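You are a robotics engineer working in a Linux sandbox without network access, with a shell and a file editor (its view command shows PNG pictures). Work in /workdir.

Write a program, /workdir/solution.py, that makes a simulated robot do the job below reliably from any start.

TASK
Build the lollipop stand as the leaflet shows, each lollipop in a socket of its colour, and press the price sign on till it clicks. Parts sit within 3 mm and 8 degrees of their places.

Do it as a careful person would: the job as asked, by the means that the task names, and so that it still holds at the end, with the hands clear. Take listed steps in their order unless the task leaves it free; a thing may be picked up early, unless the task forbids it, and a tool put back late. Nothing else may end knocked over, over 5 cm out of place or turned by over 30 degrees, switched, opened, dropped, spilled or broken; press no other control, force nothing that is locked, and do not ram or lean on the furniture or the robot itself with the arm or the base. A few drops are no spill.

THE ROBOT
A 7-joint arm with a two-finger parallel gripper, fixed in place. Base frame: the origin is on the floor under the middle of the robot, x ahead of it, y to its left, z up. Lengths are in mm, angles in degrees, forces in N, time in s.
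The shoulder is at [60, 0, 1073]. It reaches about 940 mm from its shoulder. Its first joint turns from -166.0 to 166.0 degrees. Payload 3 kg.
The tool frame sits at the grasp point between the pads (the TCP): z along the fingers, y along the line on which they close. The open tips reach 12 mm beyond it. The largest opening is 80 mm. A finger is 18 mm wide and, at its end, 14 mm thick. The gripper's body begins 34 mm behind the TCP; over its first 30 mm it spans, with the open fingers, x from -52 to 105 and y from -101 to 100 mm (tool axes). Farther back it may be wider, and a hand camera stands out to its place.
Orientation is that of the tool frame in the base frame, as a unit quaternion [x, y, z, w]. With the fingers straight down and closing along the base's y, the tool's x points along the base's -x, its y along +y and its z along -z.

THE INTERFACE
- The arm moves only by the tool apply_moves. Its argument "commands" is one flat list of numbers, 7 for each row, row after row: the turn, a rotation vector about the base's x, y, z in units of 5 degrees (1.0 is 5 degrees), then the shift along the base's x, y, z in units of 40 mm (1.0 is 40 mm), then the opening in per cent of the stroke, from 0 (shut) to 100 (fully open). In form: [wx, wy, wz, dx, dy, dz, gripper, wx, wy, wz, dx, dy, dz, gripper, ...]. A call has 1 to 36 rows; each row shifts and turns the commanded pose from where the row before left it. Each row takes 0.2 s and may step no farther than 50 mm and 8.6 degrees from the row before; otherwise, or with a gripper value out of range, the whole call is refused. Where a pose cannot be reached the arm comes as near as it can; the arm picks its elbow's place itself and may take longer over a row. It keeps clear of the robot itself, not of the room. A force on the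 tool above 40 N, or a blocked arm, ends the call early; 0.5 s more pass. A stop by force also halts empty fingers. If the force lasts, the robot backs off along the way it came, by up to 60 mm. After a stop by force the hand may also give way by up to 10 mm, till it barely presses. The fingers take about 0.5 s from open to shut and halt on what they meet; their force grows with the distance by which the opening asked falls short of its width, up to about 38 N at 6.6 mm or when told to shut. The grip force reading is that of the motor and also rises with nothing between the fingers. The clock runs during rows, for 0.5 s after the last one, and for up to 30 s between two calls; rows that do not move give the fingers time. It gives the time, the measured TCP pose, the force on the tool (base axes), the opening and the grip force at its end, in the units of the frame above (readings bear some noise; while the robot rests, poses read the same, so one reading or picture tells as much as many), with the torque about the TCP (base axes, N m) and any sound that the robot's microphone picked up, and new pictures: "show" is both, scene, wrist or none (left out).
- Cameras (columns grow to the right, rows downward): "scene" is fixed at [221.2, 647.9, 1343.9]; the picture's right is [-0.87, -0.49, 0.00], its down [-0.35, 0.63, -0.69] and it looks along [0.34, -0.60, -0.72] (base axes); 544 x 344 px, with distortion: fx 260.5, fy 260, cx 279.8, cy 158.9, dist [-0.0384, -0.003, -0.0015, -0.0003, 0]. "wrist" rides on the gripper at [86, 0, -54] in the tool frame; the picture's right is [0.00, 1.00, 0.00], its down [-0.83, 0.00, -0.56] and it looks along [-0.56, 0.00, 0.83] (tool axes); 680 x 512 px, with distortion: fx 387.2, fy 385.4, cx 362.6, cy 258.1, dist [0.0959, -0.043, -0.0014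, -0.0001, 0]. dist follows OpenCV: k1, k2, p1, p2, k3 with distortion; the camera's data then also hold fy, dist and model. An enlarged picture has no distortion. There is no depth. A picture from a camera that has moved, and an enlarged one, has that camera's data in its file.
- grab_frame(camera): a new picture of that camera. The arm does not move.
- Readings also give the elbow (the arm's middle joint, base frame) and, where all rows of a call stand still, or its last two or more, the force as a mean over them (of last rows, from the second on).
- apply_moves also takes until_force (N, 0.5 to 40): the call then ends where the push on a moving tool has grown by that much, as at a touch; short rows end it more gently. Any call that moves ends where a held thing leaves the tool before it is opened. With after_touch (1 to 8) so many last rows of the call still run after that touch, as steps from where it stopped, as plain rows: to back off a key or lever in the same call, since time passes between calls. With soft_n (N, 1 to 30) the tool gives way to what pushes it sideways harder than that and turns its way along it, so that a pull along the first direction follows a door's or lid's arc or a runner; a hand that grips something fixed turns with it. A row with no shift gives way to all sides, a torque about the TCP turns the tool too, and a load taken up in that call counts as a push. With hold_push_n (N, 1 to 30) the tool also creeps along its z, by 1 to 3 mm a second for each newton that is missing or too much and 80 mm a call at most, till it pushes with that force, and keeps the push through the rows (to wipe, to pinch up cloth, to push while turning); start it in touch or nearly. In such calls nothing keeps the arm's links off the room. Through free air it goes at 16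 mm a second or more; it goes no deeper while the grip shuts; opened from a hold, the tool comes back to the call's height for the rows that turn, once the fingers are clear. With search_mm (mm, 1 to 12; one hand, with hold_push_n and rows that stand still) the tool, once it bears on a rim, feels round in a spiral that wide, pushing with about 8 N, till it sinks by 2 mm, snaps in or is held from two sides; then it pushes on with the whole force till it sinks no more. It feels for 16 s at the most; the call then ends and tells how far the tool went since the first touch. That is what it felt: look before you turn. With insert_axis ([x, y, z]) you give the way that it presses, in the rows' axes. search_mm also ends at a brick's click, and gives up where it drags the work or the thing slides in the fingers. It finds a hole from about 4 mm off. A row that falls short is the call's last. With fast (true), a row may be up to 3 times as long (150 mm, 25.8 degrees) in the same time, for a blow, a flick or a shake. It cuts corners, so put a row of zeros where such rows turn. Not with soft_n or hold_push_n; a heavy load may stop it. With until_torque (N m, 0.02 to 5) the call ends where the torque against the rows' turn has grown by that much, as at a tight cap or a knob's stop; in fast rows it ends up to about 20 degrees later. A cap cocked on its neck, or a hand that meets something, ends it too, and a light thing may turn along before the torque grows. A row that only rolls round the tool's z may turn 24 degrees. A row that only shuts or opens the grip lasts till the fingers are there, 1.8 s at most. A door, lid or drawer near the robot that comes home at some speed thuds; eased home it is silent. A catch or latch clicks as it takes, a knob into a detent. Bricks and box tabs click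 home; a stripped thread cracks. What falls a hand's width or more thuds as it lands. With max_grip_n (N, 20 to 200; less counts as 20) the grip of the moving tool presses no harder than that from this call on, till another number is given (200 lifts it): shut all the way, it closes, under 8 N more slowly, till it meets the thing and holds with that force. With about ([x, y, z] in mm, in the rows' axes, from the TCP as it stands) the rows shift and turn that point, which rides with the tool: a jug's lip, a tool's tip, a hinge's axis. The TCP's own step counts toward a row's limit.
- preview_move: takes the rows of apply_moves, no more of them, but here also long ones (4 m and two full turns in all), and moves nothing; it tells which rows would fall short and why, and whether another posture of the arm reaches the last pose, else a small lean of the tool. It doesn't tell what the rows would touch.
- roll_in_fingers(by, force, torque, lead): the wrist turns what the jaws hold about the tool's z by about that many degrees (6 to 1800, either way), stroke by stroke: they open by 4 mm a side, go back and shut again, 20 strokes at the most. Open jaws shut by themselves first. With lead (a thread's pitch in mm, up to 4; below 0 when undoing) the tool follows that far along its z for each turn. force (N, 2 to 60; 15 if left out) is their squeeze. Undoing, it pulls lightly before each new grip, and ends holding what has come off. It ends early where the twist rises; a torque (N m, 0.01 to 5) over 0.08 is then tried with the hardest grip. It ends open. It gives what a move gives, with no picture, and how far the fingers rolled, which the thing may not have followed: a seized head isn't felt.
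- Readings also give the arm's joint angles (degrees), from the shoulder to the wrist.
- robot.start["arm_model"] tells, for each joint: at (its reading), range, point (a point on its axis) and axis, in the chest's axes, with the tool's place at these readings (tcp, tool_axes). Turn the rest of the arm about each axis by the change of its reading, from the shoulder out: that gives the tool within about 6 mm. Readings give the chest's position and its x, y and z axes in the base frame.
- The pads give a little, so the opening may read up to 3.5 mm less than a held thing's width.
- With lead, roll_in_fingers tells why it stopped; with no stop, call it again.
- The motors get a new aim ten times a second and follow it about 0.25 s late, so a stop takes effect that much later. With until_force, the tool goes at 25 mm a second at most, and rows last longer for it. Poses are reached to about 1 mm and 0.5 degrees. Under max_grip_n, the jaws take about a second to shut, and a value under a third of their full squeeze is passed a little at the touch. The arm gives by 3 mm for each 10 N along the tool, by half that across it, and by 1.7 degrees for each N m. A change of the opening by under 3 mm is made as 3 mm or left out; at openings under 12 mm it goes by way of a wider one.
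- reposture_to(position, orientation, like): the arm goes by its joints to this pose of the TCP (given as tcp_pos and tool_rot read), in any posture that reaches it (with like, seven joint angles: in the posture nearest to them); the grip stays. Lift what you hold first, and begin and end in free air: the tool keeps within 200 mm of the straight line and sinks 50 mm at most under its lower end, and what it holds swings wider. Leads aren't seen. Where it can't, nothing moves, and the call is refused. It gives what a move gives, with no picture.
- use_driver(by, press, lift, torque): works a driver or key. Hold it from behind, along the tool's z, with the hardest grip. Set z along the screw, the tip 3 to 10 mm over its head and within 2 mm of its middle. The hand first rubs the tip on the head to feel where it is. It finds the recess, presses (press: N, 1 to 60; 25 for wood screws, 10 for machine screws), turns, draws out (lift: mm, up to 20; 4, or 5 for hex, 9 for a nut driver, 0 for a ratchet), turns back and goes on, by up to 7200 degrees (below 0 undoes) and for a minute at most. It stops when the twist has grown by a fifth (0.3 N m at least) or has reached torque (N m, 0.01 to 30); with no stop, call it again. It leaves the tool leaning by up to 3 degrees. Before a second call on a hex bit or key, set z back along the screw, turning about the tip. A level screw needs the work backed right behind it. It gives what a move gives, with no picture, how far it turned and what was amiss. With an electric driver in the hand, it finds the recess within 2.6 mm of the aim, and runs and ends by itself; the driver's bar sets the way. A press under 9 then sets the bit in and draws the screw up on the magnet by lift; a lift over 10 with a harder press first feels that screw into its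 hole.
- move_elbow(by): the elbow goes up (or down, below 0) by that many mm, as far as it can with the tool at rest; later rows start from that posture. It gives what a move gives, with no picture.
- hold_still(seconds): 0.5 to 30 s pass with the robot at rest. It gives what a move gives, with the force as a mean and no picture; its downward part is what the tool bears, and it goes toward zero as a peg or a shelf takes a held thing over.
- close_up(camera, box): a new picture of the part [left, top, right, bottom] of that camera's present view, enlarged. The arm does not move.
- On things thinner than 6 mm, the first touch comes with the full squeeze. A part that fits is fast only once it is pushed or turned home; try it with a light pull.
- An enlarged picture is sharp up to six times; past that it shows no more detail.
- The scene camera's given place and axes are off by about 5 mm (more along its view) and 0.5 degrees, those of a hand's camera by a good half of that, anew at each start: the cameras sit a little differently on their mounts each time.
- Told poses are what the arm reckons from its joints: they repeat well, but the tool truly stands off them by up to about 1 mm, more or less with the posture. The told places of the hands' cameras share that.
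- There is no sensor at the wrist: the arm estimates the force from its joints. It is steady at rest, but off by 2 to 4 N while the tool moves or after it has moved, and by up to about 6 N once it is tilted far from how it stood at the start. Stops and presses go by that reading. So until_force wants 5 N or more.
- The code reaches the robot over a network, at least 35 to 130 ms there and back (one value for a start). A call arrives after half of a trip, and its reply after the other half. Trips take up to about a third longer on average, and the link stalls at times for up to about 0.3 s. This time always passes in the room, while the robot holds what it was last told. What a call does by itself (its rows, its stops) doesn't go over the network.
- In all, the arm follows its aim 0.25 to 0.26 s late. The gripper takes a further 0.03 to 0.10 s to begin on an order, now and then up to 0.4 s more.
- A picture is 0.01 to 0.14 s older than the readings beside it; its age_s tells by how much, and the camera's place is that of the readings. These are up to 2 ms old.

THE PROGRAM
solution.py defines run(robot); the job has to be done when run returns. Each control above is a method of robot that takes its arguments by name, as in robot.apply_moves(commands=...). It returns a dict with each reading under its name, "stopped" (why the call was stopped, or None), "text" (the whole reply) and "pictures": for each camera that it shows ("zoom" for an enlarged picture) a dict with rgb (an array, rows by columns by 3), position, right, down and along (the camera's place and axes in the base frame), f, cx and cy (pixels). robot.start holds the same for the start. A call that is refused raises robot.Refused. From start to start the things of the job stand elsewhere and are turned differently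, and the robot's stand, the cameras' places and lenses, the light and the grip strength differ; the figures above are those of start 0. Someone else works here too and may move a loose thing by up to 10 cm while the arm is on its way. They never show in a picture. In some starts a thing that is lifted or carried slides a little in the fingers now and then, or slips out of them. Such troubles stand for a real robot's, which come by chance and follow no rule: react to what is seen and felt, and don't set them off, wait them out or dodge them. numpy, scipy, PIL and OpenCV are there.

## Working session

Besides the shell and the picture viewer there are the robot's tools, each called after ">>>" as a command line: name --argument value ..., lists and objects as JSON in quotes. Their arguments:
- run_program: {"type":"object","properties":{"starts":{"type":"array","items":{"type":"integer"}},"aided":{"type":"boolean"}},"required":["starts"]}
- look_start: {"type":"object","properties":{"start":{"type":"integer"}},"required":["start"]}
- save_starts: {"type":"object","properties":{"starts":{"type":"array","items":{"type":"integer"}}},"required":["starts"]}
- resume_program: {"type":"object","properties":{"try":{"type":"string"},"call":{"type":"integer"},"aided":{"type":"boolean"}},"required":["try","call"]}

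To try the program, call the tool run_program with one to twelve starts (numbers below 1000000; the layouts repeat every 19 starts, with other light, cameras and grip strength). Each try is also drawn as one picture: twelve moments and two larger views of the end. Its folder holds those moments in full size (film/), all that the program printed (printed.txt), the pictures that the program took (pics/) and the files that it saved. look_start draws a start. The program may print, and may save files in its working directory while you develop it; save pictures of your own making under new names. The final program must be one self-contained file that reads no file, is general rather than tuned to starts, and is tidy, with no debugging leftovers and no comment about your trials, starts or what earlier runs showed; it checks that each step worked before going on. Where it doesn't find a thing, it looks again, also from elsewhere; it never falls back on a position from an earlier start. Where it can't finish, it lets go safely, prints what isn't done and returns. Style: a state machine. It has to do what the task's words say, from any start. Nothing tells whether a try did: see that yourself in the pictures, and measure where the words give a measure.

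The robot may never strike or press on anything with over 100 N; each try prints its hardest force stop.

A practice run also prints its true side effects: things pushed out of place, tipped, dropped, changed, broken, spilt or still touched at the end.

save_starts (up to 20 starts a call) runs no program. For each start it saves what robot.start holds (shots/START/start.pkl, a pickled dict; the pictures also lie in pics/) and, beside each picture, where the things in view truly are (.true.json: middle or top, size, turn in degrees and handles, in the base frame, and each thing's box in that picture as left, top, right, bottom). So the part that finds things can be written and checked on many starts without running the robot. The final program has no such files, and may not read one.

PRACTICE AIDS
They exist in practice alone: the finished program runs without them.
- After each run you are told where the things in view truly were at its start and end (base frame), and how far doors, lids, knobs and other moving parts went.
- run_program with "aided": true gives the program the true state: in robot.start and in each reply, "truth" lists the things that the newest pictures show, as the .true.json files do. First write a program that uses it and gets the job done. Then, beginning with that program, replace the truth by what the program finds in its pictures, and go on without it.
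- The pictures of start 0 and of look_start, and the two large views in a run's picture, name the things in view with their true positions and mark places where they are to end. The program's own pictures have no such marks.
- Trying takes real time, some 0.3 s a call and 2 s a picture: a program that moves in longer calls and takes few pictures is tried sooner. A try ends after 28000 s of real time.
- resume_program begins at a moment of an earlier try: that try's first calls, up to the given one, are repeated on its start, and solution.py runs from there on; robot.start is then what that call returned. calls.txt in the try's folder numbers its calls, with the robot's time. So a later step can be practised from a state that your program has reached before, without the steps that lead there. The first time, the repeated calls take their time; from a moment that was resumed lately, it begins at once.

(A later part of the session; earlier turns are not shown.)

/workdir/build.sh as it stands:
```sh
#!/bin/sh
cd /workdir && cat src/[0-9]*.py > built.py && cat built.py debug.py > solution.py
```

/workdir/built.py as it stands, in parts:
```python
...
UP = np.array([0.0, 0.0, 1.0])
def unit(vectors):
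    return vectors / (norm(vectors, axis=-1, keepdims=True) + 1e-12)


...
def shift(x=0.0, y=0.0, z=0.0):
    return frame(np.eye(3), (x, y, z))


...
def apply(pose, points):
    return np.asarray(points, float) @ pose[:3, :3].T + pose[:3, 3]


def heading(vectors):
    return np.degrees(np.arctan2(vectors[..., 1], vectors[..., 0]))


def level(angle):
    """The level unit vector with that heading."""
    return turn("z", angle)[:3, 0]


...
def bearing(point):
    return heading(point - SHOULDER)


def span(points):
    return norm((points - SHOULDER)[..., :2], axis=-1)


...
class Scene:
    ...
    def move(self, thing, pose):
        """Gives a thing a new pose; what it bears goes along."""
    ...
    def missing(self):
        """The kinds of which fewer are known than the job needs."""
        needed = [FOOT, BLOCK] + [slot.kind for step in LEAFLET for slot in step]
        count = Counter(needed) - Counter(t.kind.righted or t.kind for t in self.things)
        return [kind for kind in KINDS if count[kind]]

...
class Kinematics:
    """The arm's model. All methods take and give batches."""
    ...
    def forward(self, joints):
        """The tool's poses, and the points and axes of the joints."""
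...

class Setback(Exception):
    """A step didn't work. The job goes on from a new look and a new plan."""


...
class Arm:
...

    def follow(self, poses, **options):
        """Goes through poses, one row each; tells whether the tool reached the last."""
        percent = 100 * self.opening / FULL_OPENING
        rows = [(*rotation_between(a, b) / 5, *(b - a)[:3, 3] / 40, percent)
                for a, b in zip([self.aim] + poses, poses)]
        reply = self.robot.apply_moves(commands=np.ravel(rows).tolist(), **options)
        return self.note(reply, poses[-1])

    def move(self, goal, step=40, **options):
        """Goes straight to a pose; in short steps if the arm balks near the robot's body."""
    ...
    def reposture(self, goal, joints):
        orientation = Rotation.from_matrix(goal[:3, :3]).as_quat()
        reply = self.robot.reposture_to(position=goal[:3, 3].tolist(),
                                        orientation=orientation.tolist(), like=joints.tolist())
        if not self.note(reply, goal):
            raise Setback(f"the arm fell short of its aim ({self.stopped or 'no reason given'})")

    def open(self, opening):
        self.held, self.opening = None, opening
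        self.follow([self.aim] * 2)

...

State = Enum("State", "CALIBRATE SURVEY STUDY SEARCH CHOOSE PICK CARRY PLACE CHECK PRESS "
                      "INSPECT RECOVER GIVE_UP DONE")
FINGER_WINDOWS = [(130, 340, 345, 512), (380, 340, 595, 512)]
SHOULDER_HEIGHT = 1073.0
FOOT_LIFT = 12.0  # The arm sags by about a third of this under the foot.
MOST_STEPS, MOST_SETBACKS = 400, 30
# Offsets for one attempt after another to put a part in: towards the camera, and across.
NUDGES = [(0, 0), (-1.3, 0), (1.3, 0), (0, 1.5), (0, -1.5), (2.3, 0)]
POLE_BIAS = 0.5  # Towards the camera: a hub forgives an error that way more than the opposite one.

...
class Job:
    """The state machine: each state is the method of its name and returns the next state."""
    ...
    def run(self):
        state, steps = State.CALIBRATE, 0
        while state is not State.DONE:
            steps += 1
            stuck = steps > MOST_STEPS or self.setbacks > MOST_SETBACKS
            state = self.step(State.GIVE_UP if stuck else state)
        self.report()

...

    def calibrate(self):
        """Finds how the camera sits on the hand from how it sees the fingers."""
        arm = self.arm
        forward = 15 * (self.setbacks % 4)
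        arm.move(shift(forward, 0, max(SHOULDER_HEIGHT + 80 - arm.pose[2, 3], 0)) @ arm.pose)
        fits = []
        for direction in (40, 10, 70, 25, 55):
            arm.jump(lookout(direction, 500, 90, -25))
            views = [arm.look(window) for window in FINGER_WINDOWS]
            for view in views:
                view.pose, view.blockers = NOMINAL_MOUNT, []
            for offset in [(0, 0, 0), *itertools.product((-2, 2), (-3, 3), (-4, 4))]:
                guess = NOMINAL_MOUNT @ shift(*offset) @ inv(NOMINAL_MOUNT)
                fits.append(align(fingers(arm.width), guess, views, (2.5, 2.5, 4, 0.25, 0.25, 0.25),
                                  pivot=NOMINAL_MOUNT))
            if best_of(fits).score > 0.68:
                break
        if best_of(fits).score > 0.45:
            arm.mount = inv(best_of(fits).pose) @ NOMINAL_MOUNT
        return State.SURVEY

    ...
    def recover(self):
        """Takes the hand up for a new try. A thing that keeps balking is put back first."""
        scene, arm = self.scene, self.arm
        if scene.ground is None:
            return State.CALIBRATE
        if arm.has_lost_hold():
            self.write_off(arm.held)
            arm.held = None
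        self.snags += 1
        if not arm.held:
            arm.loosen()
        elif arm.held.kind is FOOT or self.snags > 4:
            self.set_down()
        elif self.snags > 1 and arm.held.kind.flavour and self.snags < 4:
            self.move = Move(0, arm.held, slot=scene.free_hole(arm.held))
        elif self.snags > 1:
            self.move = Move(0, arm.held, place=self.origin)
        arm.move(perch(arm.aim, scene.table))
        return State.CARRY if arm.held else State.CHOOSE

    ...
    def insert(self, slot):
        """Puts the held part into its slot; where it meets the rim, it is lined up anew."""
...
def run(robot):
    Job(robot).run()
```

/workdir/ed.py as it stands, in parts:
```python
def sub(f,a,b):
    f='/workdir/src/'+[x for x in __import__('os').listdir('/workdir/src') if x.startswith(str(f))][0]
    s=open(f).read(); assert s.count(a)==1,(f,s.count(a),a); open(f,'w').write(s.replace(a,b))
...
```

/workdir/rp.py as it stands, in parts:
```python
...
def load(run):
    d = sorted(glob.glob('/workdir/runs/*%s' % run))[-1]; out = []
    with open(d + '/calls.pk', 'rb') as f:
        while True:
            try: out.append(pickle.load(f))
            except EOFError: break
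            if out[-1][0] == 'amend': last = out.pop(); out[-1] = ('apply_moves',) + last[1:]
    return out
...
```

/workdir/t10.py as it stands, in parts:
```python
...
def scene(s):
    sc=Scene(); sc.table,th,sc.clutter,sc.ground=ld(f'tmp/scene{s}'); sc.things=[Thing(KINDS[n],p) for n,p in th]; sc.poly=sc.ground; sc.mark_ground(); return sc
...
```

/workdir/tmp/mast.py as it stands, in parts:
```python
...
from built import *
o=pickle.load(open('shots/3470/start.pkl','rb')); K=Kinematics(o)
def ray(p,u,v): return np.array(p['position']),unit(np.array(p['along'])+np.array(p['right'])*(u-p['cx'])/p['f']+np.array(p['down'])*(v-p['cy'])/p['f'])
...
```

>>> run_program --starts '[3470,278]'

```text
start 3470: the program ran to its end; ended at 3 s after 5 calls; force stops 0; side effects: none; picture: runs/037_start3470/film.png
truly, at the start (base frame, mm): lollipop stand foot middle [282.0, 649.0, 843.0], turned -76.0 degrees; large socket wheel middle [505.0, 653.0, 757.0], turned 6.0 degrees; square spacer middle [375.0, 540.0, 762.0], turned -19.0 degrees; small socket wheel middle [588.0, 446.0, 757.0], turned 24.0 degrees; strawberry lollipop middle [89.0, 488.0, 790.0], turned 179.0 degrees; apple lollipop middle [138.0, 371.0, 790.0], turned 179.0 degrees; strawberry lollipop middle [37.0, 546.0, 790.0], turned 180.0 degrees; apple lollipop middle [88.0, 430.0, 790.0], turned 180.0 degrees; strawberry lollipop middle [36.0, 373.0, 790.0], turned 179.0 degrees; apple lollipop middle [140.0, 545.0, 790.0], turned 179.0 degrees; strawberry lollipop middle [139.0, 431.0, 790.0], turned 179.0 degrees; apple lollipop middle [36.0, 490.0, 790.0], turned 179.0 degrees; mango lollipop middle [86.0, 371.0, 790.0], turned 179.0 degrees; mango lollipop middle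 [89.0, 546.0, 790.0], turned 180.0 degrees; mango lollipop middle [36.0, 431.0, 790.0], turned 179.0 degrees; mango lollipop middle [141.0, 488.0, 790.0], turned 179.0 degrees
truly, at the end (base frame, mm): lollipop stand foot middle [282.0, 649.0, 843.0], turned -76.0 degrees; large socket wheel middle [505.0, 653.0, 757.0], turned 6.0 degrees; square spacer middle [375.0, 540.0, 762.0], turned -19.0 degrees; small socket wheel middle [588.0, 446.0, 757.0], turned 24.0 degrees; strawberry lollipop middle [89.0, 488.0, 790.0], turned 179.0 degrees; apple lollipop middle [138.0, 371.0, 790.0], turned 179.0 degrees; strawberry lollipop middle [37.0, 546.0, 790.0], turned 180.0 degrees; apple lollipop middle [88.0, 430.0, 790.0], turned 180.0 degrees; strawberry lollipop middle [36.0, 373.0, 790.0], turned 179.0 degrees; apple lollipop middle [140.0, 545.0, 790.0], turned 179.0 degrees; strawberry lollipop middle [139.0, 431.0, 790.0], turned 179.0 degrees; apple lollipop middle [36.0, 490.0, 790.0], turned 179.0 degrees; mango lollipop middle [86.0, 371.0, 790.0], turned 179.0 degrees; mango lollipop middle [89.0, 546.0, 790.0], turned 180.0 degrees; mango lollipop middle [36.0, 431.0, 790.0], turned 179.0 degrees; mango lollipop middle [141.0, 488.0, 790.0], turned 179.0 degrees
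start [-145.  353. 1076.] [ 59. -43.  53. 141.  35.  72.  91.]
elbow [-145.  353. 1076.] [ 64. -39.  50. 142.  31.  69.  94.]
    ['t: 1.0', 'ft_force: [-1.6, 0.7, 1.1]', 'elbow: [-65.0, -113.8, 1352.1]', 'out of reach, approached as far as the arm can: row 1']
elbow [-145.  353. 1076.] [ 64. -39.  50. 141.  31.  69.  94.]
    ['t: 1.9', 'ft_force: [-1.4, 0.7, 1.2]', 'elbow: [-65.0, -113.8, 1352.1]', 'out of reach, approached as far as the arm can: row 1']
up ok [-145.  353. 1153.] [ 64. -41.  44. 132.  28.  81.  95.]
jump it found no way there; nothing moved [-145.  353. 1153.] [ 64. -41.  44. 132.  28.  81.  95.]

start 278: the program ran to its end; ended at 11 s after 6 calls; force stops 0; side effects: none; picture: runs/037_start278/film.png
truly, at the start (base frame, mm): lollipop stand foot middle [282.0, 649.0, 843.0], turned -76.0 degrees; large socket wheel middle [505.0, 653.0, 757.0], turned 6.0 degrees; square spacer middle [375.0, 540.0, 762.0], turned -19.0 degrees; small socket wheel middle [588.0, 446.0, 757.0], turned 24.0 degrees; strawberry lollipop middle [89.0, 488.0, 790.0], turned 179.0 degrees; apple lollipop middle [138.0, 371.0, 790.0], turned 179.0 degrees; strawberry lollipop middle [37.0, 546.0, 790.0], turned 180.0 degrees; apple lollipop middle [88.0, 430.0, 790.0], turned 180.0 degrees; strawberry lollipop middle [36.0, 373.0, 790.0], turned 179.0 degrees; apple lollipop middle [140.0, 545.0, 790.0], turned 179.0 degrees; strawberry lollipop middle [139.0, 431.0, 790.0], turned 179.0 degrees; apple lollipop middle [36.0, 490.0, 790.0], turned 179.0 degrees; mango lollipop middle [86.0, 371.0, 790.0], turned 179.0 degrees; mango lollipop middle [89.0, 546.0, 790.0], turned 180.0 degrees; mango lollipop middle [36.0, 431.0, 790.0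], turned 179.0 degrees; mango lollipop middle [141.0, 488.0, 790.0], turned 179.0 degrees
truly, at the end (base frame, mm): lollipop stand foot middle [282.0, 649.0, 843.0], turned -76.0 degrees; large socket wheel middle [505.0, 653.0, 757.0], turned 6.0 degrees; square spacer middle [375.0, 540.0, 762.0], turned -19.0 degrees; small socket wheel middle [588.0, 446.0, 757.0], turned 24.0 degrees; strawberry lollipop middle [89.0, 488.0, 790.0], turned 179.0 degrees; apple lollipop middle [138.0, 371.0, 790.0], turned 179.0 degrees; strawberry lollipop middle [37.0, 546.0, 790.0], turned 180.0 degrees; apple lollipop middle [88.0, 430.0, 790.0], turned 180.0 degrees; strawberry lollipop middle [36.0, 373.0, 790.0], turned 179.0 degrees; apple lollipop middle [140.0, 545.0, 790.0], turned 179.0 degrees; strawberry lollipop middle [139.0, 431.0, 790.0], turned 179.0 degrees; apple lollipop middle [36.0, 490.0, 790.0], turned 179.0 degrees; mango lollipop middle [86.0, 371.0, 790.0], turned 179.0 degrees; mango lollipop middle [89.0, 546.0, 790.0], turned 180.0 degrees; mango lollipop middle [36.0, 431.0, 790.0], turned 179.0 degrees; mango lollipop middle [141.0, 488.0, 790.0], turned 179.0 degrees
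start [  -7.  396. 1047.] [ 61. -30.  37. 146.  20.  60.  83.]
elbow [  -7.  396. 1047.] [ 93. -24.   6. 147.   3.  57.  97.]
    ['t: 1.6', 'ft_force: [-0.6, -0.2, -2.0]', 'elbow: [53.9, -55.1, 1395.0]', 'out of reach, approached as far as the arm can: row 1']
elbow [  -7.  396. 1047.] [ 93. -24.   6. 147.   3.  57.  97.]
    ['t: 2.5', 'ft_force: [-0.6, -0.4, -1.9]', 'elbow: [53.9, -55.1, 1395.0]', 'out of reach, approached as far as the arm can: row 1']
up ok [  -7.  396. 1153.] [ 93. -29.   5. 135.   3.  74.  97.]
jump ok [ 443.  321. 1163.] [ 39.   6.   1.  95.   0. 104.  -0.]
see ok [ 430.  330. 1150.] [  28.   27.    4.   76.   26.  134. -149.]
```

```bash
cd /workdir && f=$(ls runs/037_start278/pics/*wrist.png | tail -1); cp $f tmp/v.png; cat ${f%png}json
```

```text
{"position": [517.4, 344.7, 1099.0], "right": [0.1712, -0.9853, -0.0002], "down": [0.1086, 0.0187, 0.9939], "along": [-0.9792, -0.1702, 0.1103], "f": 387.2, "cx": 362.6, "cy": 258.1, "fy": 385.4, "dist": [0.0959, -0.043, -0.0014, -0.0001, 0], "model": "radial", "age_s": 0.036}
```

View /workdir/tmp/v.png

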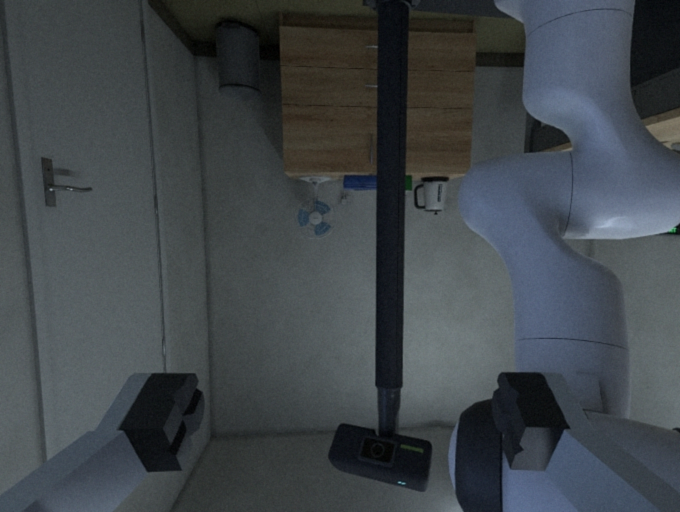

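>>> save_starts --starts '[120,139,158,177,196,215,234,253,272,291,310,329,348,367,386,405,424,443,462,481]'

```text
shots/120: start.pkl, pics/000_scene.true.json, pics/000_wrist.true.json
shots/139: start.pkl, pics/000_scene.true.json, pics/000_wrist.true.json
shots/158: start.pkl, pics/000_scene.true.json, pics/000_wrist.true.json
shots/177: start.pkl, pics/000_scene.true.json, pics/000_wrist.true.json
shots/196: start.pkl, pics/000_scene.true.json, pics/000_wrist.true.json
shots/215: start.pkl, pics/000_scene.true.json, pics/000_wrist.true.json
shots/234: start.pkl, pics/000_scene.true.json, pics/000_wrist.true.json
shots/253: start.pkl, pics/000_scene.true.json, pics/000_wrist.true.json
shots/272: start.pkl, pics/000_scene.true.json, pics/000_wrist.true.json
shots/291: start.pkl, pics/000_scene.true.json, pics/000_wrist.true.json
shots/310: start.pkl, pics/000_scene.true.json, pics/000_wrist.true.json
shots/329: start.pkl, pics/000_scene.true.json, pics/000_wrist.true.json
shots/348: start.pkl, pics/000_scene.true.json, pics/000_wrist.true.json
shots/367: start.pkl, pics/000_scene.true.json, pics/000_wrist.true.json
shots/386: start.pkl, pics/000_scene.true.json, pics/000_wrist.true.json
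shots/405: start.pkl, pics/000_scene.true.json, pics/000_wrist.true.json
shots/424: start.pkl, pics/000_scene.true.json, pics/000_wrist.true.json
shots/443: start.pkl, pics/000_scene.true.json, pics/000_wrist.true.json
shots/462: start.pkl, pics/000_scene.true.json, pics/000_wrist.true.json
shots/481: start.pkl, pics/000_scene.true.json, pics/000_wrist.true.json
```

>>> save_starts --starts '[335,354,373,392,411,430,449,468,487,506,525,544,563,582,601,620,639,658,677,696]'

```text
shots/335: start.pkl, pics/000_scene.true.json, pics/000_wrist.true.json
shots/354: start.pkl, pics/000_scene.true.json, pics/000_wrist.true.json
shots/373: start.pkl, pics/000_scene.true.json, pics/000_wrist.true.json
shots/392: start.pkl, pics/000_scene.true.json, pics/000_wrist.true.json
shots/411: start.pkl, pics/000_scene.true.json, pics/000_wrist.true.json
shots/430: start.pkl, pics/000_scene.true.json, pics/000_wrist.true.json
shots/449: start.pkl, pics/000_scene.true.json, pics/000_wrist.true.json
shots/468: start.pkl, pics/000_scene.true.json, pics/000_wrist.true.json
shots/487: start.pkl, pics/000_scene.true.json, pics/000_wrist.true.json
shots/506: start.pkl, pics/000_scene.true.json, pics/000_wrist.true.json
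shots/525: start.pkl, pics/000_scene.true.json, pics/000_wrist.true.json
shots/544: start.pkl, pics/000_scene.true.json, pics/000_wrist.true.json
shots/563: start.pkl, pics/000_scene.true.json, pics/000_wrist.true.json
shots/582: start.pkl, pics/000_scene.true.json, pics/000_wrist.true.json
shots/601: start.pkl, pics/000_scene.true.json, pics/000_wrist.true.json
shots/620: start.pkl, pics/000_scene.true.json, pics/000_wrist.true.json
shots/639: start.pkl, pics/000_scene.true.json, pics/000_wrist.true.json
shots/658: start.pkl, pics/000_scene.true.json, pics/000_wrist.true.json
shots/677: start.pkl, pics/000_scene.true.json, pics/000_wrist.true.json
shots/696: start.pkl, pics/000_scene.true.json, pics/000_wrist.true.json
```

```bash
cd /workdir && cat > tmp/hooked.py <<'E'
import pickle,glob,numpy as np,sys
sys.path.insert(0,'.')
from built import *
R=[]
for f in glob.glob('shots/*/start.pkl'):
    s=int(f.split('/')[1]); o=pickle.load(open(f,'rb')); K=Kinematics(o); q=np.array(o['joint angles'])
    T,P,A=K.forward(q[None]); e,w=P[0,3,:2],P[0,4,:2]; d=unit(w-e); r=np.array([-170,170])-e
    R.append((d[0]*r[1]-d[1]*r[0] if r@d>0 else 999,s,o['tcp_pos'],q,bearing(np.array(o['tcp_pos']))))
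print(len(R))
for m,s,p,q,b in sorted(R,key=lambda r:r[0])[:int(sys.argv[1])]: print(s,s%19,round(m),round(b),np.round(p).astype(int),q.round().astype(int))
E
python tmp/hooked.py 16
```

```text
79
3470 12 40 120 [-145  353 1076] [ 59 -43  53 141  35  72  91]
240 12 121 118 [-211  518 1071] [128   6 -11 110   1  63 117]
6 6 122 115 [-156  473 1093] [ 70  -8  43 122   6  64 110]
696 12 134 104 [ -49  452 1069] [ 53 -21  47 134  17  62  90]
335 12 136 113 [-137  465 1041] [ 82  -6  30 129   4  56 110]
316 12 139 109 [ -92  440 1077] [ 79 -16  28 133   9  61 102]
430 12 142 102 [ -48  510 1088] [ 31 -14  67 122  14  64  91]
234 6 142 103 [ -52  480 1024] [ 39 -13  63 133  14  54  92]
582 12 147 101 [ -22  410 1015] [ 61 -24  40 147  18  53  87]
278 12 147 100 [  -7  396 1047] [ 61 -30  37 146  20  60  83]
468 12 147 103 [ -51  473 1036] [ 49 -14  52 133  13  56  93]
126 12 154 99 [ -12  455 1046] [ 51 -19  45 137  16  58  86]
443 6 155 107 [ -58  385 1044] [ 93 -24  14 147   7  56 102]
291 6 157 97 [  10  397 1080] [ 61 -32  33 143  18  65  82]
253 6 190 92 [  44  457 1050] [ 58 -17  32 137  11  57  84]
15 15 207 97 [  -5  533 1038] [ 96   0   1 124   0  56  97]
```

```bash
cd /workdir && cat > tmp/over.py <<'E'
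import pickle,numpy as np,sys
sys.path.insert(0,'.')
from built import *
o=pickle.load(open('shots/3470/start.pkl','rb')); K=Kinematics(o)
def pts(q):
    T,P,A=K.forward(q[None]); T=T[0]; P=P[0]
    segs=[(P[1],P[3]),(P[3],P[4]),(P[4],P[6]),(P[6],T[:3,3]),(apply(T,(0,-100,-60)),apply(T,(0,100,-60))),(apply(T,(0,0,-60)),apply(T,(110,0,-60)))]
    return np.vstack([np.linspace(a,b,20) for a,b in segs]),T
def leg(a,b):
    m=[];h=[];S=[];R=[]
    for q in np.linspace(a,b,30):
        p,T=pts(q); d=p-(-170,170,0); d[:,2]=np.maximum(p[:,2]-1520,0); m.append(norm(d,axis=1).min()); h.append(norm(p-(-170,170,1570),axis=1).min()); S.append(T[:3,3]); R.append(span(p).max())
    P=np.array(S); d=unit(P[-1]-P[0]); r=P-P[0]
    print(np.round(b),'mast %.0f head %.0f dev %.0f sink %.0f maxspan %.0f'%(min(m),min(h),norm(r-np.outer(r@d,d),axis=1).max(),min(P[0,2],P[-1,2])-P[:,2].min(),max(R)),P[-1].round(), np.round(m[::6]))
W=np.array([[25,-57,66,114,50,96,82],[90,-10,80,120,0,60,90],[90,0,90,70,0,60,45],[90,0,90,20,0,60,0],[65,0,45,20,0,60,0],[40,0,0,20,0,60,0],[40,0,0,60,0,80,0],[40,6,0,95,0,104,0]],float)
for a,b in zip(W,W[1:]): leg(a,b)
print()
W=np.array([[25,-57,66,114,50,96,82],[90,0,90,120,0,60,90],[90,0,90,15,0,100,0],[40,0,0,15,0,100,0],[40,6,0,95,0,104,0]],float)
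for a,b in zip(W,W[1:]): leg(a,b)
print()
W=np.array([[25,-57,66,114,50,96,82],[90,0,90,120,0,60,90],[90,0,90,70,0,45,45],[90,0,90,15,0,30,0],[40,0,0,15,0,30,0],[40,0,0,55,0,70,0],[40,6,0,95,0,104,0]],float)
for a,b in zip(W,W[1:]): leg(a,b)
E
python tmp/over.py
```

```text
[ 90. -10.  80. 120.   0.  60.  90.] mast 31 head 239 dev 37 sink 0 maxspan 642 [-476.   95. 1078.] [ 31.  45.  70. 104. 143.]
[90.  0. 90. 70.  0. 60. 45.] mast 170 head 186 dev 57 sink 0 maxspan 698 [-570.    0. 1532.] [172. 177. 179. 178. 175.]
[90.  0. 90. 20.  0. 60.  0.] mast 170 head 170 dev 53 sink 0 maxspan 634 [-265.   -0. 1901.] [170. 170. 174. 185. 199.]
[65.  0. 45. 20.  0. 60.  0.] mast 184 head 177 dev 59 sink 0 maxspan 325 [ -51.  305. 1901.] [213. 195. 185. 185. 195.]
[40.  0.  0. 20.  0. 60.  0.] mast 209 head 205 dev 59 sink 0 maxspan 325 [ 309.  209. 1901.] [209. 231. 256. 279. 286.]
[40.  0.  0. 60.  0. 80.  0.] mast 286 head 328 dev 47 sink 0 maxspan 574 [ 500.  369. 1550.] [286. 286. 286. 286. 286.]
[ 40.   6.   0.  95.   0. 104.   0.] mast 286 head 364 dev 44 sink 0 maxspan 588 [ 443.  321. 1161.] [286. 286. 286. 286. 286.]

[ 90.   0.  90. 120.   0.  60.  90.] mast 31 head 243 dev 64 sink 0 maxspan 644 [-484.    0. 1061.] [ 31.  45.  72. 109. 147.]
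[ 90.   0.  90.  15.   0. 100.   0.] mast 170 head 170 dev 168 sink 0 maxspan 687 [-267.   -0. 1773.] [170. 170. 170. 171. 193.]
[ 40.   0.   0.  15.   0. 100.   0.] mast 189 head 143 dev 215 sink 0 maxspan 327 [ 311.  210. 1773.] [221. 192. 206. 240. 281.]
[ 40.   6.   0.  95.   0. 104.   0.] mast 286 head 320 dev 123 sink 0 maxspan 560 [ 443.  321. 1161.] [286. 286. 286. 286. 286.]

[ 90.   0.  90. 120.   0.  60.  90.] mast 31 head 243 dev 64 sink 0 maxspan 644 [-484.    0. 1061.] [ 31.  45.  72. 109. 147.]
[90.  0. 90. 70.  0. 45. 45.] mast 170 head 186 dev 67 sink 0 maxspan 705 [-580.    0. 1590.] [170. 170. 170. 170. 170.]
[90.  0. 90. 15.  0. 30.  0.] mast 170 head 170 dev 83 sink 0 maxspan 640 [-126.   -0. 1990.] [170. 170. 176. 189. 206.]
[40.  0.  0. 15.  0. 30.  0.] mast 197 head 194 dev 122 sink 0 maxspan 222 [ 203.  120. 1990.] [221. 198. 206. 240. 281.]
[40.  0.  0. 55.  0. 70.  0.] mast 286 head 320 dev 72 sink 0 maxspan 570 [ 497.  366. 1630.] [286. 286. 286. 286. 286.]
[ 40.   6.   0.  95.   0. 104.   0.] mast 286 head 363 dev 65 sink 0 maxspan 603 [ 443.  321. 1161.] [286. 286. 286. 286. 286.]
```

```bash
cd /workdir && sed -i '/^W=/,$d' tmp/over.py && cat >> tmp/over.py <<'E'
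B=[25,-57,66,114,50,96,82]; L=[40,6,0,95,0,104,0]
for W in ([B,[25,20,155,140,0,60,80],[25,20,155,45,0,150,0],[25,20,80,35,0,100,0],[40,0,0,25,0,100,0],L],
          [B,[60,20,120,135,-20,60,80],[60,10,120,25,0,140,0],[50,0,60,15,0,70,0],[40,0,0,25,0,100,0],L],
          [B,[60,20,120,135,-20,60,80],[60,10,120,20,0,140,0],[50,0,60,15,0,70,0],[40,0,0,40,0,100,0],L]):
    W=np.array(W,float)
    for a,b in zip(W,W[1:]): leg(a,b)
    print()
p=pickle.load(open('shots/316/start.pkl','rb'))['pictures']['scene']
for u,v in ((385,400),(520,170),(600,50)):
    u*=544/640; v*=344/405
    d=np.array(p['along'])+np.array(p['right'])*(u-p['cx'])/p['f']+np.array(p['down'])*(v-p['cy'])/p['f']; print('wall',np.round(p['position']-d*p['position'][2]/d[2]))
E
python tmp/over.py
```

```text
[ 25.  20. 155. 140.   0.  60.  80.] mast 16 head 246 dev 170 sink 116 maxspan 591 [-371.  -12. 1058.] [31. 17. 19. 42. 89.]
[ 25.  20. 155.  45.   0. 150.   0.] mast 57 head 17 dev 127 sink 0 maxspan 549 [-120.   69. 1572.] [141. 128. 115. 102.  58.]
[ 25.  20.  80.  35.   0. 100.   0.] mast 71 head 36 dev 105 sink 0 maxspan 533 [ 125.  512. 1604.] [110.  71. 138. 221. 282.]
[ 40.   0.   0.  25.   0. 100.   0.] mast 285 head 335 dev 75 sink 3 maxspan 533 [ 359.  251. 1725.] [285. 285. 285. 286. 286.]
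[ 40.   6.   0.  95.   0. 104.   0.] mast 286 head 335 dev 98 sink 0 maxspan 560 [ 443.  321. 1161.] [286. 286. 286. 286. 286.]

[ 60.  20. 120. 135. -20.  60.  80.] mast 20 head 246 dev 108 sink 46 maxspan 588 [-403.   22. 1029.] [31. 20. 27. 48. 80.]
[ 60.  10. 120.  25.   0. 140.   0.] mast 75 head 69 dev 155 sink 0 maxspan 602 [-202.   80. 1613.] [104.  90.  80.  79. 125.]
[50.  0. 60. 15.  0. 70.  0.] mast 132 head 87 dev 105 sink 0 maxspan 362 [ -43.  283. 1887.] [133. 145. 153. 191. 205.]
[ 40.   0.   0.  25.   0. 100.   0.] mast 217 head 216 dev 80 sink 0 maxspan 390 [ 359.  251. 1725.] [217. 234. 256. 279. 286.]
[ 40.   6.   0.  95.   0. 104.   0.] mast 286 head 335 dev 98 sink 0 maxspan 560 [ 443.  321. 1161.] [286. 286. 286. 286. 286.]

[ 60.  20. 120. 135. -20.  60.  80.] mast 20 head 246 dev 108 sink 46 maxspan 588 [-403.   22. 1029.] [31. 20. 27. 48. 80.]
[ 60.  10. 120.  20.   0. 140.   0.] mast 73 head 67 dev 169 sink 0 maxspan 605 [-182.   83. 1630.] [104.  89.  78.  82. 128.]
[50.  0. 60. 15.  0. 70.  0.] mast 140 head 100 dev 97 sink 0 maxspan 349 [ -43.  283. 1887.] [141. 155. 165. 197. 207.]
[ 40.   0.   0.  40.   0. 100.   0.] mast 217 head 216 dev 107 sink 0 maxspan 467 [ 418.  300. 1634.] [217. 231. 255. 279. 286.]
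[ 40.   6.   0.  95.   0. 104.   0.] mast 286 head 353 dev 64 sink 0 maxspan 558 [ 443.  321. 1161.] [286. 286. 286. 286. 286.]

wall [ 221. 1230.    0.]
wall [-1203.   963.     0.]
wall [-2377.   797.     0.]
```

```bash
cd /workdir && cat ed.py | head -20 && python - <<'E'
from ed import *
sub(55,'''class Setback(Exception):
''','''MAST = np.array([-170.0, 170.0, 0.0])  # It stands on the robot's pedestal, up to head height.


class Setback(Exception):
''')
sub(55,'''    def follow(self, poses, **options):
''','''    def is_hooked(self):
        """Whether the forearm passes behind the mast: in front, its axis can't come so near."""
        elbow, wrist = self.kinematics.forward(self.joints[None])[1][0, 3:5]
        aside = np.cross(level(heading(wrist - elbow)), MAST - elbow)[2]
        return abs(bearing(wrist)) > 90 and aside < 75

    def follow(self, poses, **options):
''')
sub(60,'''State = Enum("State", "CALIBRATE SURVEY STUDY SEARCH CHOOSE PICK CARRY PLACE CHECK PRESS "
''','''State = Enum("State", "UNHOOK CALIBRATE SURVEY STUDY SEARCH CHOOSE PICK CARRY PLACE CHECK PRESS "
''')
sub(60,'''SHOULDER_HEIGHT = 1073.0
''','''SHOULDER_HEIGHT = 1073.0
# Postures that lead the arm back from the mast, upright past it, and down in front.
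PAST_THE_MAST = np.array([(90, -10, 80, 120, 0, 60, 90), (90, 0, 90, 70, 0, 60, 45),
                          (90, 0, 90, 20, 0, 60, 0), (65, 0, 45, 20, 0, 60, 0),
                          (40, 0, 0, 20, 0, 60, 0), (40, 0, 0, 60, 0, 80, 0)], float)
''')
sub(60,'state, steps = State.CALIBRATE, 0','state, steps = State.UNHOOK, 0')
sub(60,'''        if scene.ground is None:
            return State.CALIBRATE
''','''        if scene.ground is None:
            return State.UNHOOK
''')
sub(60,'''    def calibrate(self):
''','''    def unhook(self):
        """Brings an arm that reaches round the back of the robot's mast to the front."""
        arm, place = self.arm, self.arm.pose[:3, 3]
        if arm.is_hooked():
            outward = max(500 - span(place), 0) * level(bearing(place))
            arm.move(shift(*outward + (SHOULDER_HEIGHT + 80 - place[2]) * UP) @ arm.pose)
            for pose, joints in zip(arm.kinematics.forward(PAST_THE_MAST)[0], PAST_THE_MAST):
                arm.reposture(pose, joints)
        return State.CALIBRATE

    def calibrate(self):
''')
E
./build.sh; awk 'length>100' built.py; cat >> solution.py <<'E'
Job.choose = lambda self: State.DONE
Job.report = lambda self: print('missing', [k.name for k in self.scene.missing()])
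E
```

```text
def sub(f,a,b):
    f='/workdir/src/'+[x for x in __import__('os').listdir('/workdir/src') if x.startswith(str(f))][0]
    s=open(f).read(); assert s.count(a)==1,(f,s.count(a),a); open(f,'w').write(s.replace(a,b))
def between(f,a,b,new):
    f='/workdir/src/'+[x for x in __import__('os').listdir('/workdir/src') if x.startswith(str(f))][0]
    s=open(f).read(); assert s.count(a)==1,(f,s.count(a),a); i=s.index(a); j=s.index(b,i) if b else len(s); open(f,'w').write(s[:i]+new+s[j:])
```

>>> run_program --starts '[3470,240,696,335,443]'

```text
start 3470: the program ran to its end; ended at 50 s after 31 calls; force stops 0; side effects: none; picture: runs/040_start3470/film.png
truly, at the start (base frame, mm): lollipop stand foot middle [282.0, 649.0, 843.0], turned -76.0 degrees; large socket wheel middle [505.0, 653.0, 757.0], turned 6.0 degrees; square spacer middle [375.0, 540.0, 762.0], turned -19.0 degrees; small socket wheel middle [588.0, 446.0, 757.0], turned 24.0 degrees; strawberry lollipop middle [89.0, 488.0, 790.0], turned 179.0 degrees; apple lollipop middle [138.0, 371.0, 790.0], turned 179.0 degrees; strawberry lollipop middle [37.0, 546.0, 790.0], turned 180.0 degrees; apple lollipop middle [88.0, 430.0, 790.0], turned 180.0 degrees; strawberry lollipop middle [36.0, 373.0, 790.0], turned 179.0 degrees; apple lollipop middle [140.0, 545.0, 790.0], turned 179.0 degrees; strawberry lollipop middle [139.0, 431.0, 790.0], turned 179.0 degrees; apple lollipop middle [36.0, 490.0, 790.0], turned 179.0 degrees; mango lollipop middle [86.0, 371.0, 790.0], turned 179.0 degrees; mango lollipop middle [89.0, 546.0, 790.0], turned 180.0 degrees; mango lollipop middle [36.0, 431.0, 790.0], turned 179.0 degrees; mango lollipop middle [141.0, 488.0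, 790.0], turned 179.0 degrees
truly, at the end (base frame, mm): lollipop stand foot middle [282.0, 649.0, 843.0], turned -76.0 degrees; large socket wheel middle [505.0, 653.0, 757.0], turned 6.0 degrees; square spacer middle [375.0, 540.0, 762.0], turned -19.0 degrees; strawberry lollipop middle [89.0, 488.0, 790.0], turned 179.0 degrees; apple lollipop middle [138.0, 371.0, 790.0], turned 179.0 degrees; strawberry lollipop middle [37.0, 546.0, 790.0], turned 180.0 degrees; apple lollipop middle [88.0, 430.0, 790.0], turned 180.0 degrees; strawberry lollipop middle [36.0, 373.0, 790.0], turned 179.0 degrees; apple lollipop middle [140.0, 545.0, 790.0], turned 179.0 degrees; strawberry lollipop middle [139.0, 431.0, 790.0], turned 179.0 degrees; apple lollipop middle [36.0, 490.0, 790.0], turned 179.0 degrees; mango lollipop middle [86.0, 371.0, 790.0], turned 179.0 degrees; mango lollipop middle [89.0, 546.0, 790.0], turned 180.0 degrees; mango lollipop middle [36.0, 431.0, 790.0], turned 179.0 degrees; mango lollipop middle [141.0, 488.0, 790.0], turned 179.0 degrees; price sign middle [259.0, 391.0, 752.0], turned 162.0 degrees
missing []
setbacks 0 real 80 cpu 13

start 240: the program ran to its end; ended at 36 s after 24 calls; force stops 0; side effects: none; picture: runs/040_start240/film.png
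truly, at the start (base frame, mm): lollipop stand foot middle [282.0, 649.0, 843.0], turned -76.0 degrees; large socket wheel middle [505.0, 653.0, 757.0], turned 6.0 degrees; square spacer middle [375.0, 540.0, 762.0], turned -19.0 degrees; small socket wheel middle [588.0, 446.0, 757.0], turned 24.0 degrees; strawberry lollipop middle [89.0, 488.0, 790.0], turned 179.0 degrees; apple lollipop middle [138.0, 371.0, 790.0], turned 179.0 degrees; strawberry lollipop middle [37.0, 546.0, 790.0], turned 180.0 degrees; apple lollipop middle [88.0, 430.0, 790.0], turned 180.0 degrees; strawberry lollipop middle [36.0, 373.0, 790.0], turned 179.0 degrees; apple lollipop middle [140.0, 545.0, 790.0], turned 179.0 degrees; strawberry lollipop middle [139.0, 431.0, 790.0], turned 179.0 degrees; apple lollipop middle [36.0, 490.0, 790.0], turned 179.0 degrees; mango lollipop middle [86.0, 371.0, 790.0], turned 179.0 degrees; mango lollipop middle [89.0, 546.0, 790.0], turned 180.0 degrees; mango lollipop middle [36.0, 431.0, 790.0], turned 179.0 degrees; mango lollipop middle [141.0, 488.0, 790.0], turned 179.0 degrees
truly, at the end (base frame, mm): lollipop stand foot middle [282.0, 649.0, 843.0], turned -76.0 degrees; large socket wheel middle [505.0, 653.0, 757.0], turned 6.0 degrees; square spacer middle [375.0, 540.0, 762.0], turned -19.0 degrees; small socket wheel middle [588.0, 446.0, 757.0], turned 24.0 degrees; strawberry lollipop middle [89.0, 488.0, 790.0], turned 179.0 degrees; apple lollipop middle [138.0, 371.0, 790.0], turned 179.0 degrees; strawberry lollipop middle [37.0, 546.0, 790.0], turned 180.0 degrees; apple lollipop middle [88.0, 430.0, 790.0], turned 180.0 degrees; strawberry lollipop middle [36.0, 373.0, 790.0], turned 179.0 degrees; apple lollipop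 middle [140.0, 545.0, 790.0], turned 179.0 degrees; strawberry lollipop middle [139.0, 431.0, 790.0], turned 179.0 degrees; apple lollipop middle [36.0, 490.0, 790.0], turned 179.0 degrees; mango lollipop middle [86.0, 371.0, 790.0], turned 179.0 degrees; mango lollipop middle [89.0, 546.0, 790.0], turned 180.0 degrees; mango lollipop middle [36.0, 431.0, 790.0], turned 179.0 degrees; mango lollipop middle [141.0, 488.0, 790.0], turned 179.0 degrees
missing ['price sign']
setbacks 0 real 63 cpu 11

start 696: the program ran to its end; ended at 36 s after 24 calls; force stops 0; side effects: none; picture: runs/040_start696/film.png
truly, at the start (base frame, mm): lollipop stand foot middle [282.0, 649.0, 843.0], turned -76.0 degrees; large socket wheel middle [505.0, 653.0, 757.0], turned 6.0 degrees; square spacer middle [375.0, 540.0, 762.0], turned -19.0 degrees; small socket wheel middle [589.0, 446.0, 757.0], turned 24.0 degrees; strawberry lollipop middle [89.0, 488.0, 790.0], turned 179.0 degrees; apple lollipop middle [138.0, 371.0, 790.0], turned 179.0 degrees; strawberry lollipop middle [37.0, 546.0, 790.0], turned 179.0 degrees; apple lollipop middle [88.0, 430.0, 790.0], turned 179.0 degrees; strawberry lollipop middle [36.0, 373.0, 790.0], turned 179.0 degrees; apple lollipop middle [140.0, 545.0, 790.0], turned 179.0 degrees; strawberry lollipop middle [139.0, 431.0, 790.0], turned 179.0 degrees; apple lollipop middle [36.0, 490.0, 790.0], turned 179.0 degrees; mango lollipop middle [86.0, 371.0, 790.0], turned 179.0 degrees; mango lollipop middle [89.0, 546.0, 790.0], turned 179.0 degrees; mango lollipop middle [36.0, 431.0, 790.0], turned 179.0 degrees; mango lollipop middle [141.0, 488.0, 790.0], turned 179.0 degrees
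truly, at the end (base frame, mm): lollipop stand foot middle [282.0, 649.0, 843.0], turned -76.0 degrees; large socket wheel middle [505.0, 653.0, 757.0], turned 6.0 degrees; square spacer middle [375.0, 540.0, 762.0], turned -19.0 degrees; small socket wheel middle [589.0, 446.0, 757.0], turned 24.0 degrees; strawberry lollipop middle [89.0, 488.0, 790.0], turned 179.0 degrees; apple lollipop middle [138.0, 371.0, 790.0], turned 179.0 degrees; strawberry lollipop middle [37.0, 546.0, 790.0], turned 179.0 degrees; apple lollipop middle [88.0, 430.0, 790.0], turned 179.0 degrees; strawberry lollipop middle [36.0, 373.0, 790.0], turned 179.0 degrees; apple lollipop middle [140.0, 545.0, 790.0], turned 179.0 degrees; strawberry lollipop middle [139.0, 431.0, 790.0], turned 179.0 degrees; apple lollipop middle [36.0, 490.0, 790.0], turned 179.0 degrees; mango lollipop middle [86.0, 371.0, 790.0], turned 179.0 degrees; mango lollipop middle [89.0, 546.0, 790.0], turned 179.0 degrees; mango lollipop middle [36.0, 431.0, 790.0], turned 179.0 degrees; mango lollipop middle [141.0, 488.0, 790.0], turned 179.0 degrees
missing []
setbacks 0 real 69 cpu 13

start 335: the program ran to its end; ended at 39 s after 24 calls; force stops 0; side effects: none; picture: runs/040_start335/film.png
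truly, at the start (base frame, mm): lollipop stand foot middle [282.0, 649.0, 843.0], turned -76.0 degrees; large socket wheel middle [505.0, 653.0, 757.0], turned 6.0 degrees; square spacer middle [375.0, 540.0, 762.0], turned -19.0 degrees; small socket wheel middle [588.0, 446.0, 757.0], turned 24.0 degrees; strawberry lollipop middle [89.0, 488.0, 790.0], turned 179.0 degrees; apple lollipop middle [138.0, 371.0, 790.0], turned 179.0 degrees; strawberry lollipop middle [37.0, 546.0, 790.0], turned 180.0 degrees; apple lollipop middle [88.0, 430.0, 790.0], turned 180.0 degrees; strawberry lollipop middle [36.0, 373.0, 790.0], turned 179.0 degrees; apple lollipop middle [140.0, 545.0, 790.0], turned 179.0 degrees; strawberry lollipop middle [139.0, 431.0, 790.0], turned 179.0 degrees; apple lollipop middle [36.0, 490.0, 790.0], turned 179.0 degrees; mango lollipop middle [86.0, 371.0, 790.0], turned 179.0 degrees; mango lollipop middle [89.0, 546.0, 790.0], turned 180.0 degrees; mango lollipop middle [36.0, 431.0, 790.0], turned 179.0 degrees; mango lollipop middle [141.0, 488.0, 790.0], turned 179.0 degrees
truly, at the end (base frame, mm): lollipop stand foot middle [282.0, 649.0, 843.0], turned -76.0 degrees; large socket wheel middle [505.0, 653.0, 757.0], turned 6.0 degrees; square spacer middle [375.0, 540.0, 762.0], turned -19.0 degrees; small socket wheel middle [588.0, 446.0, 757.0], turned 24.0 degrees; strawberry lollipop middle [89.0, 488.0, 790.0], turned 179.0 degrees; apple lollipop middle [138.0, 371.0, 790.0], turned 179.0 degrees; strawberry lollipop middle [37.0, 546.0, 790.0], turned 180.0 degrees; apple lollipop middle [140.0, 545.0, 790.0], turned 179.0 degrees; apple lollipop middle [36.0, 490.0, 790.0], turned 179.0 degrees; mango lollipop middle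 [86.0, 371.0, 790.0], turned 179.0 degrees; mango lollipop middle [89.0, 546.0, 790.0], turned 180.0 degrees; mango lollipop middle [141.0, 488.0, 790.0], turned 179.0 degrees; price sign middle [259.0, 391.0, 752.0], turned 162.0 degrees; leaflet middle [358.0, 873.0, 873.0], turned 5.0 degrees; lollipop block middle [87.0, 460.0, 752.0], turned -1.0 degrees
missing []
setbacks 0 real 75 cpu 15

start 443: the program ran to its end; ended at 35 s after 24 calls; force stops 0; side effects: none; picture: runs/040_start443/film.png
truly, at the start (base frame, mm): lollipop stand foot middle [357.0, 641.0, 843.0], turned 85.0 degrees; large socket wheel middle [591.0, 697.0, 757.0], turned -30.0 degrees; square spacer middle [339.0, 782.0, 762.0], turned 156.0 degrees; small socket wheel middle [757.0, 522.0, 757.0], turned 171.0 degrees; strawberry lollipop middle [194.0, 668.0, 790.0], turned 179.0 degrees; apple lollipop middle [243.0, 550.0, 790.0], turned 179.0 degrees; strawberry lollipop middle [143.0, 726.0, 790.0], turned 179.0 degrees; apple lollipop middle [193.0, 609.0, 790.0], turned 179.0 degrees; strawberry lollipop middle [141.0, 552.0, 790.0], turned 179.0 degrees; apple lollipop middle [245.0, 724.0, 790.0], turned 179.0 degrees; strawberry lollipop middle [244.0, 611.0, 790.0], turned 179.0 degrees; apple lollipop middle [141.0, 670.0, 790.0], turned 179.0 degrees; mango lollipop middle [191.0, 551.0, 790.0], turned 179.0 degrees; mango lollipop middle [195.0, 725.0, 790.0], turned 179.0 degrees; mango lollipop middle [141.0, 610.0, 790.0], turned 179.0 degrees; mango lollipop middle [246.0, 667.0, 790.0], turned 179.0 degrees
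truly, at the end (base frame, mm): lollipop stand foot middle [357.0, 641.0, 843.0], turned 85.0 degrees; large socket wheel middle [591.0, 697.0, 757.0], turned -30.0 degrees; square spacer middle [339.0, 782.0, 762.0], turned 156.0 degrees; strawberry lollipop middle [194.0, 668.0, 790.0], turned 179.0 degrees; apple lollipop middle [243.0, 550.0, 790.0], turned 179.0 degrees; strawberry lollipop middle [143.0, 726.0, 790.0], turned 179.0 degrees; apple lollipop middle [193.0, 609.0, 790.0], turned 179.0 degrees; strawberry lollipop middle [141.0, 552.0, 790.0], turned 179.0 degrees; apple lollipop middle [245.0, 724.0, 790.0], turned 179.0 degrees; strawberry lollipop middle [244.0, 611.0, 790.0], turned 179.0 degrees; apple lollipop middle [141.0, 670.0, 790.0], turned 179.0 degrees; mango lollipop middle [191.0, 551.0, 790.0], turned 179.0 degrees; mango lollipop middle [195.0, 725.0, 790.0], turned 179.0 degrees; mango lollipop middle [141.0, 610.0, 790.0], turned 179.0 degrees; mango lollipop middle [246.0, 667.0, 790.0], turned 179.0 degrees; price sign middle [336.0, 506.0, 752.0], turned 67.0 degrees
missing []
setbacks 0 real 71 cpu 13
```

```bash
cd /workdir && head -14 runs/040_start3470/log.txt | cut -c1-140; python - <<'E'
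import re,glob,cv2,numpy as np,json
for s in (8262,912845,2311):
    L=[l.split() for l in open(f'runs/033_start{s}/calls.txt') if re.match(r'\d+ ',l)]
    t=''.join({'apply_moves':'a','reposture_to':'R','grab_frame':'g','close_up':'z'}.get(l[3],'?') for l in L)
    print(s)
    for i in range(0,len(t),100): print('%3d'%(i+1),t[i:i+100])
E
```

```text
== UNHOOK cpu 1 
 #1 apply 3 t=1.9 -190.7 432.8 1152.8 F -3.0 0.3 0.0 w 79.9 q 27 -54 66 115 48 93 83  
 #2 repos 0 t=4.4 -476.1 95.2 1077.6 F -2.2 1.2 0.2 w 79.9 q 89 -11 81 120 1 60 89  
 #3 repos 0 t=6.8 -570.0 0.3 1532.6 F -2.1 -0.2 -0.4 w 79.9 q 91 -2 86 70 4 60 43  
 #4 repos 0 t=9.1 -264.6 -0.0 1900.7 F -4.0 -0.6 -3.6 w 79.9 q 92 -0 87 20 1 60 -0  
 #5 repos 0 t=11.3 -50.5 305.6 1900.4 F -0.7 1.4 -0.3 w 79.9 q 57 1 56 19 -4 60 0  
 #6 repos 0 t=13.6 309.1 207.9 1900.2 F 1.3 2.0 -0.1 w 79.9 q 18 -1 20 21 2 60 -0  
 #7 repos 0 t=15.5 500.0 369.7 1550.2 F -1.2 2.0 0.5 w 79.9 q 19 0 21 60 0 80 -0  
== CALIBRATE cpu 1 
 #8 apply 1 t=16.3 500.3 369.6 1550.3 F -0.8 1.9 0.8 w 79.9 q 19 0 21 60 0 80 -0  
 #9 repos 0 t=18.1 442.7 321.2 1163.0 F -1.2 1.1 0.9 w 79.9 q 33 6 8 95 -1 104 0  
 #10 close_up
 #11 close_up
== SURVEY cpu 2 
8262
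  1 aRzzRgRgRgRgRgRgRgRgzRgzRgRagaaaaaRgRgRagaaaaaRgagaagagagaagaaaaRgRgagaaaaaRgaaaaagRgagaaaaaRgagzaaa
101 aaagRgagaaaaaRgagzaaaaaagRgagaaaaaRgagzaaaaaagRgagaaaaaRgagzaaaaaagRgagaaaaaRgagzaaaaaagRgagaaaaaRga
201 gzaaaaaagRgagaaaaaRgagzaaaaaagRgagaaaaaRgagzaaaaaagRgagaaaaaRgagaaaaaagRgRagaaaaaRgagaagaaaaRgRgagaa
301 aaaRgagzaaaaaagRgagaaaaaRgagzaaaaaagRgagaaaaaRgagzaaaaaagRgagaaaaaRgagzaaaaaagRgagaaaaaRgagaaaaaaaRR
401 gRaaaaaaRgRgRgRg
912845
  1 aRzzRgRgRgRgRgRgRgRgzRgzRgagaaaaaRgagaagaaaagRgagaaaaaRgaaaaagRgagaaaaaRgagzaaaaaagRgagaaaaaRgagzaaa
101 aaagRgagaaaaaRgagzaaaaaagRgagaaaaaRgagzaaaaaagRgagaaaaaRgagzaaaaaagRgagaaaaaRgagzaaaaaagRgagaaaaaRga
201 gzaaaaaagRgagaaaaaRgagzaaaaaagRgRagaaaaaRgagaaagaaaaaaRgRgRagaaaaaRgRgRagaaaaaRgagaagaaaaRgRgagaaaaa
301 RgagzaaaaaagRgagaaaaaRgagzaaaaaagRgagaaaaaRgagzaaaaaagRgagaaaaaRgagzaaaaaagRgagaaaaaRgagaaaaaaaRgRaa
401 aaaaaRgRgRgRg
2311
  1 aRzzRgRgRgRgRgRgRgRgzRgzRgagaaaaaaaRgRgRgagaaaaaRgagaagaaaagRgagaaaaaRgagzaaaaaagRgagaaaaaRgagzaaaaa
101 agRgagaaaaaRgagzaaaaaagRgagaaaaaRgagzaaaaaagRgagaaaaaRgagzaaaaaagRgagaaaaaRgagzaaaaaagRgagaaaaaRgagz
201 aaaaaagRgagaaaaaRgagzaaaaaagRgagaaaaaRgagaaaaaagRgRagaaaaaRgagaagaaaaRgRgagaaaaaRgagzaaaaaagRgagaaaa
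301 aRgagzaaaaaagRgagaaaaaRgagzaaaaaagRgagaaaaaRgagzaaaaaagRgagaaaaaRgagaaaaaaaRgRaaaaaaaRgRgRgRg
```

```bash
cd /workdir && cat > tmp/calls.py <<'E'
import re,glob,cv2,numpy as np,sys
def pics(run,calls):
    L=[l.split() for l in open(f'runs/{run}/calls.txt') if re.match(r'\d+ ',l)]
    n=[int(l[0]) for l in L if l[3] in('grab_frame','close_up')]
    fs=[f for f in sorted(glob.glob(f'runs/{run}/pics/*.png')) if '/000_' not in f]
    assert len(n)==len(fs),(len(n),len(fs))
    out=[]
    for c in calls:
        i=int(np.argmin(np.abs(np.array(n)-c))); im=cv2.resize(cv2.imread(fs[i]),(408,307),interpolation=cv2.INTER_AREA)
        cv2.putText(im,f'{run[9:]} #{n[i]}',(4,16),0,0.5,(0,255,255),1); out.append(im)
    return np.hstack(out)
if __name__=='__main__':
    cv2.imwrite('tmp/v.png',np.vstack([pics(a.split(':')[0],list(map(int,a.split(':')[1].split(',')))) for a in sys.argv[1:]]))
E
python tmp/calls.py 033_start8262:26,29,36,38,41 033_start8262:50,53,55,57,60 033_start912845:234,237,244,246,250 033_start912845:258,260,263,270,275
```

```text
(no output)
```

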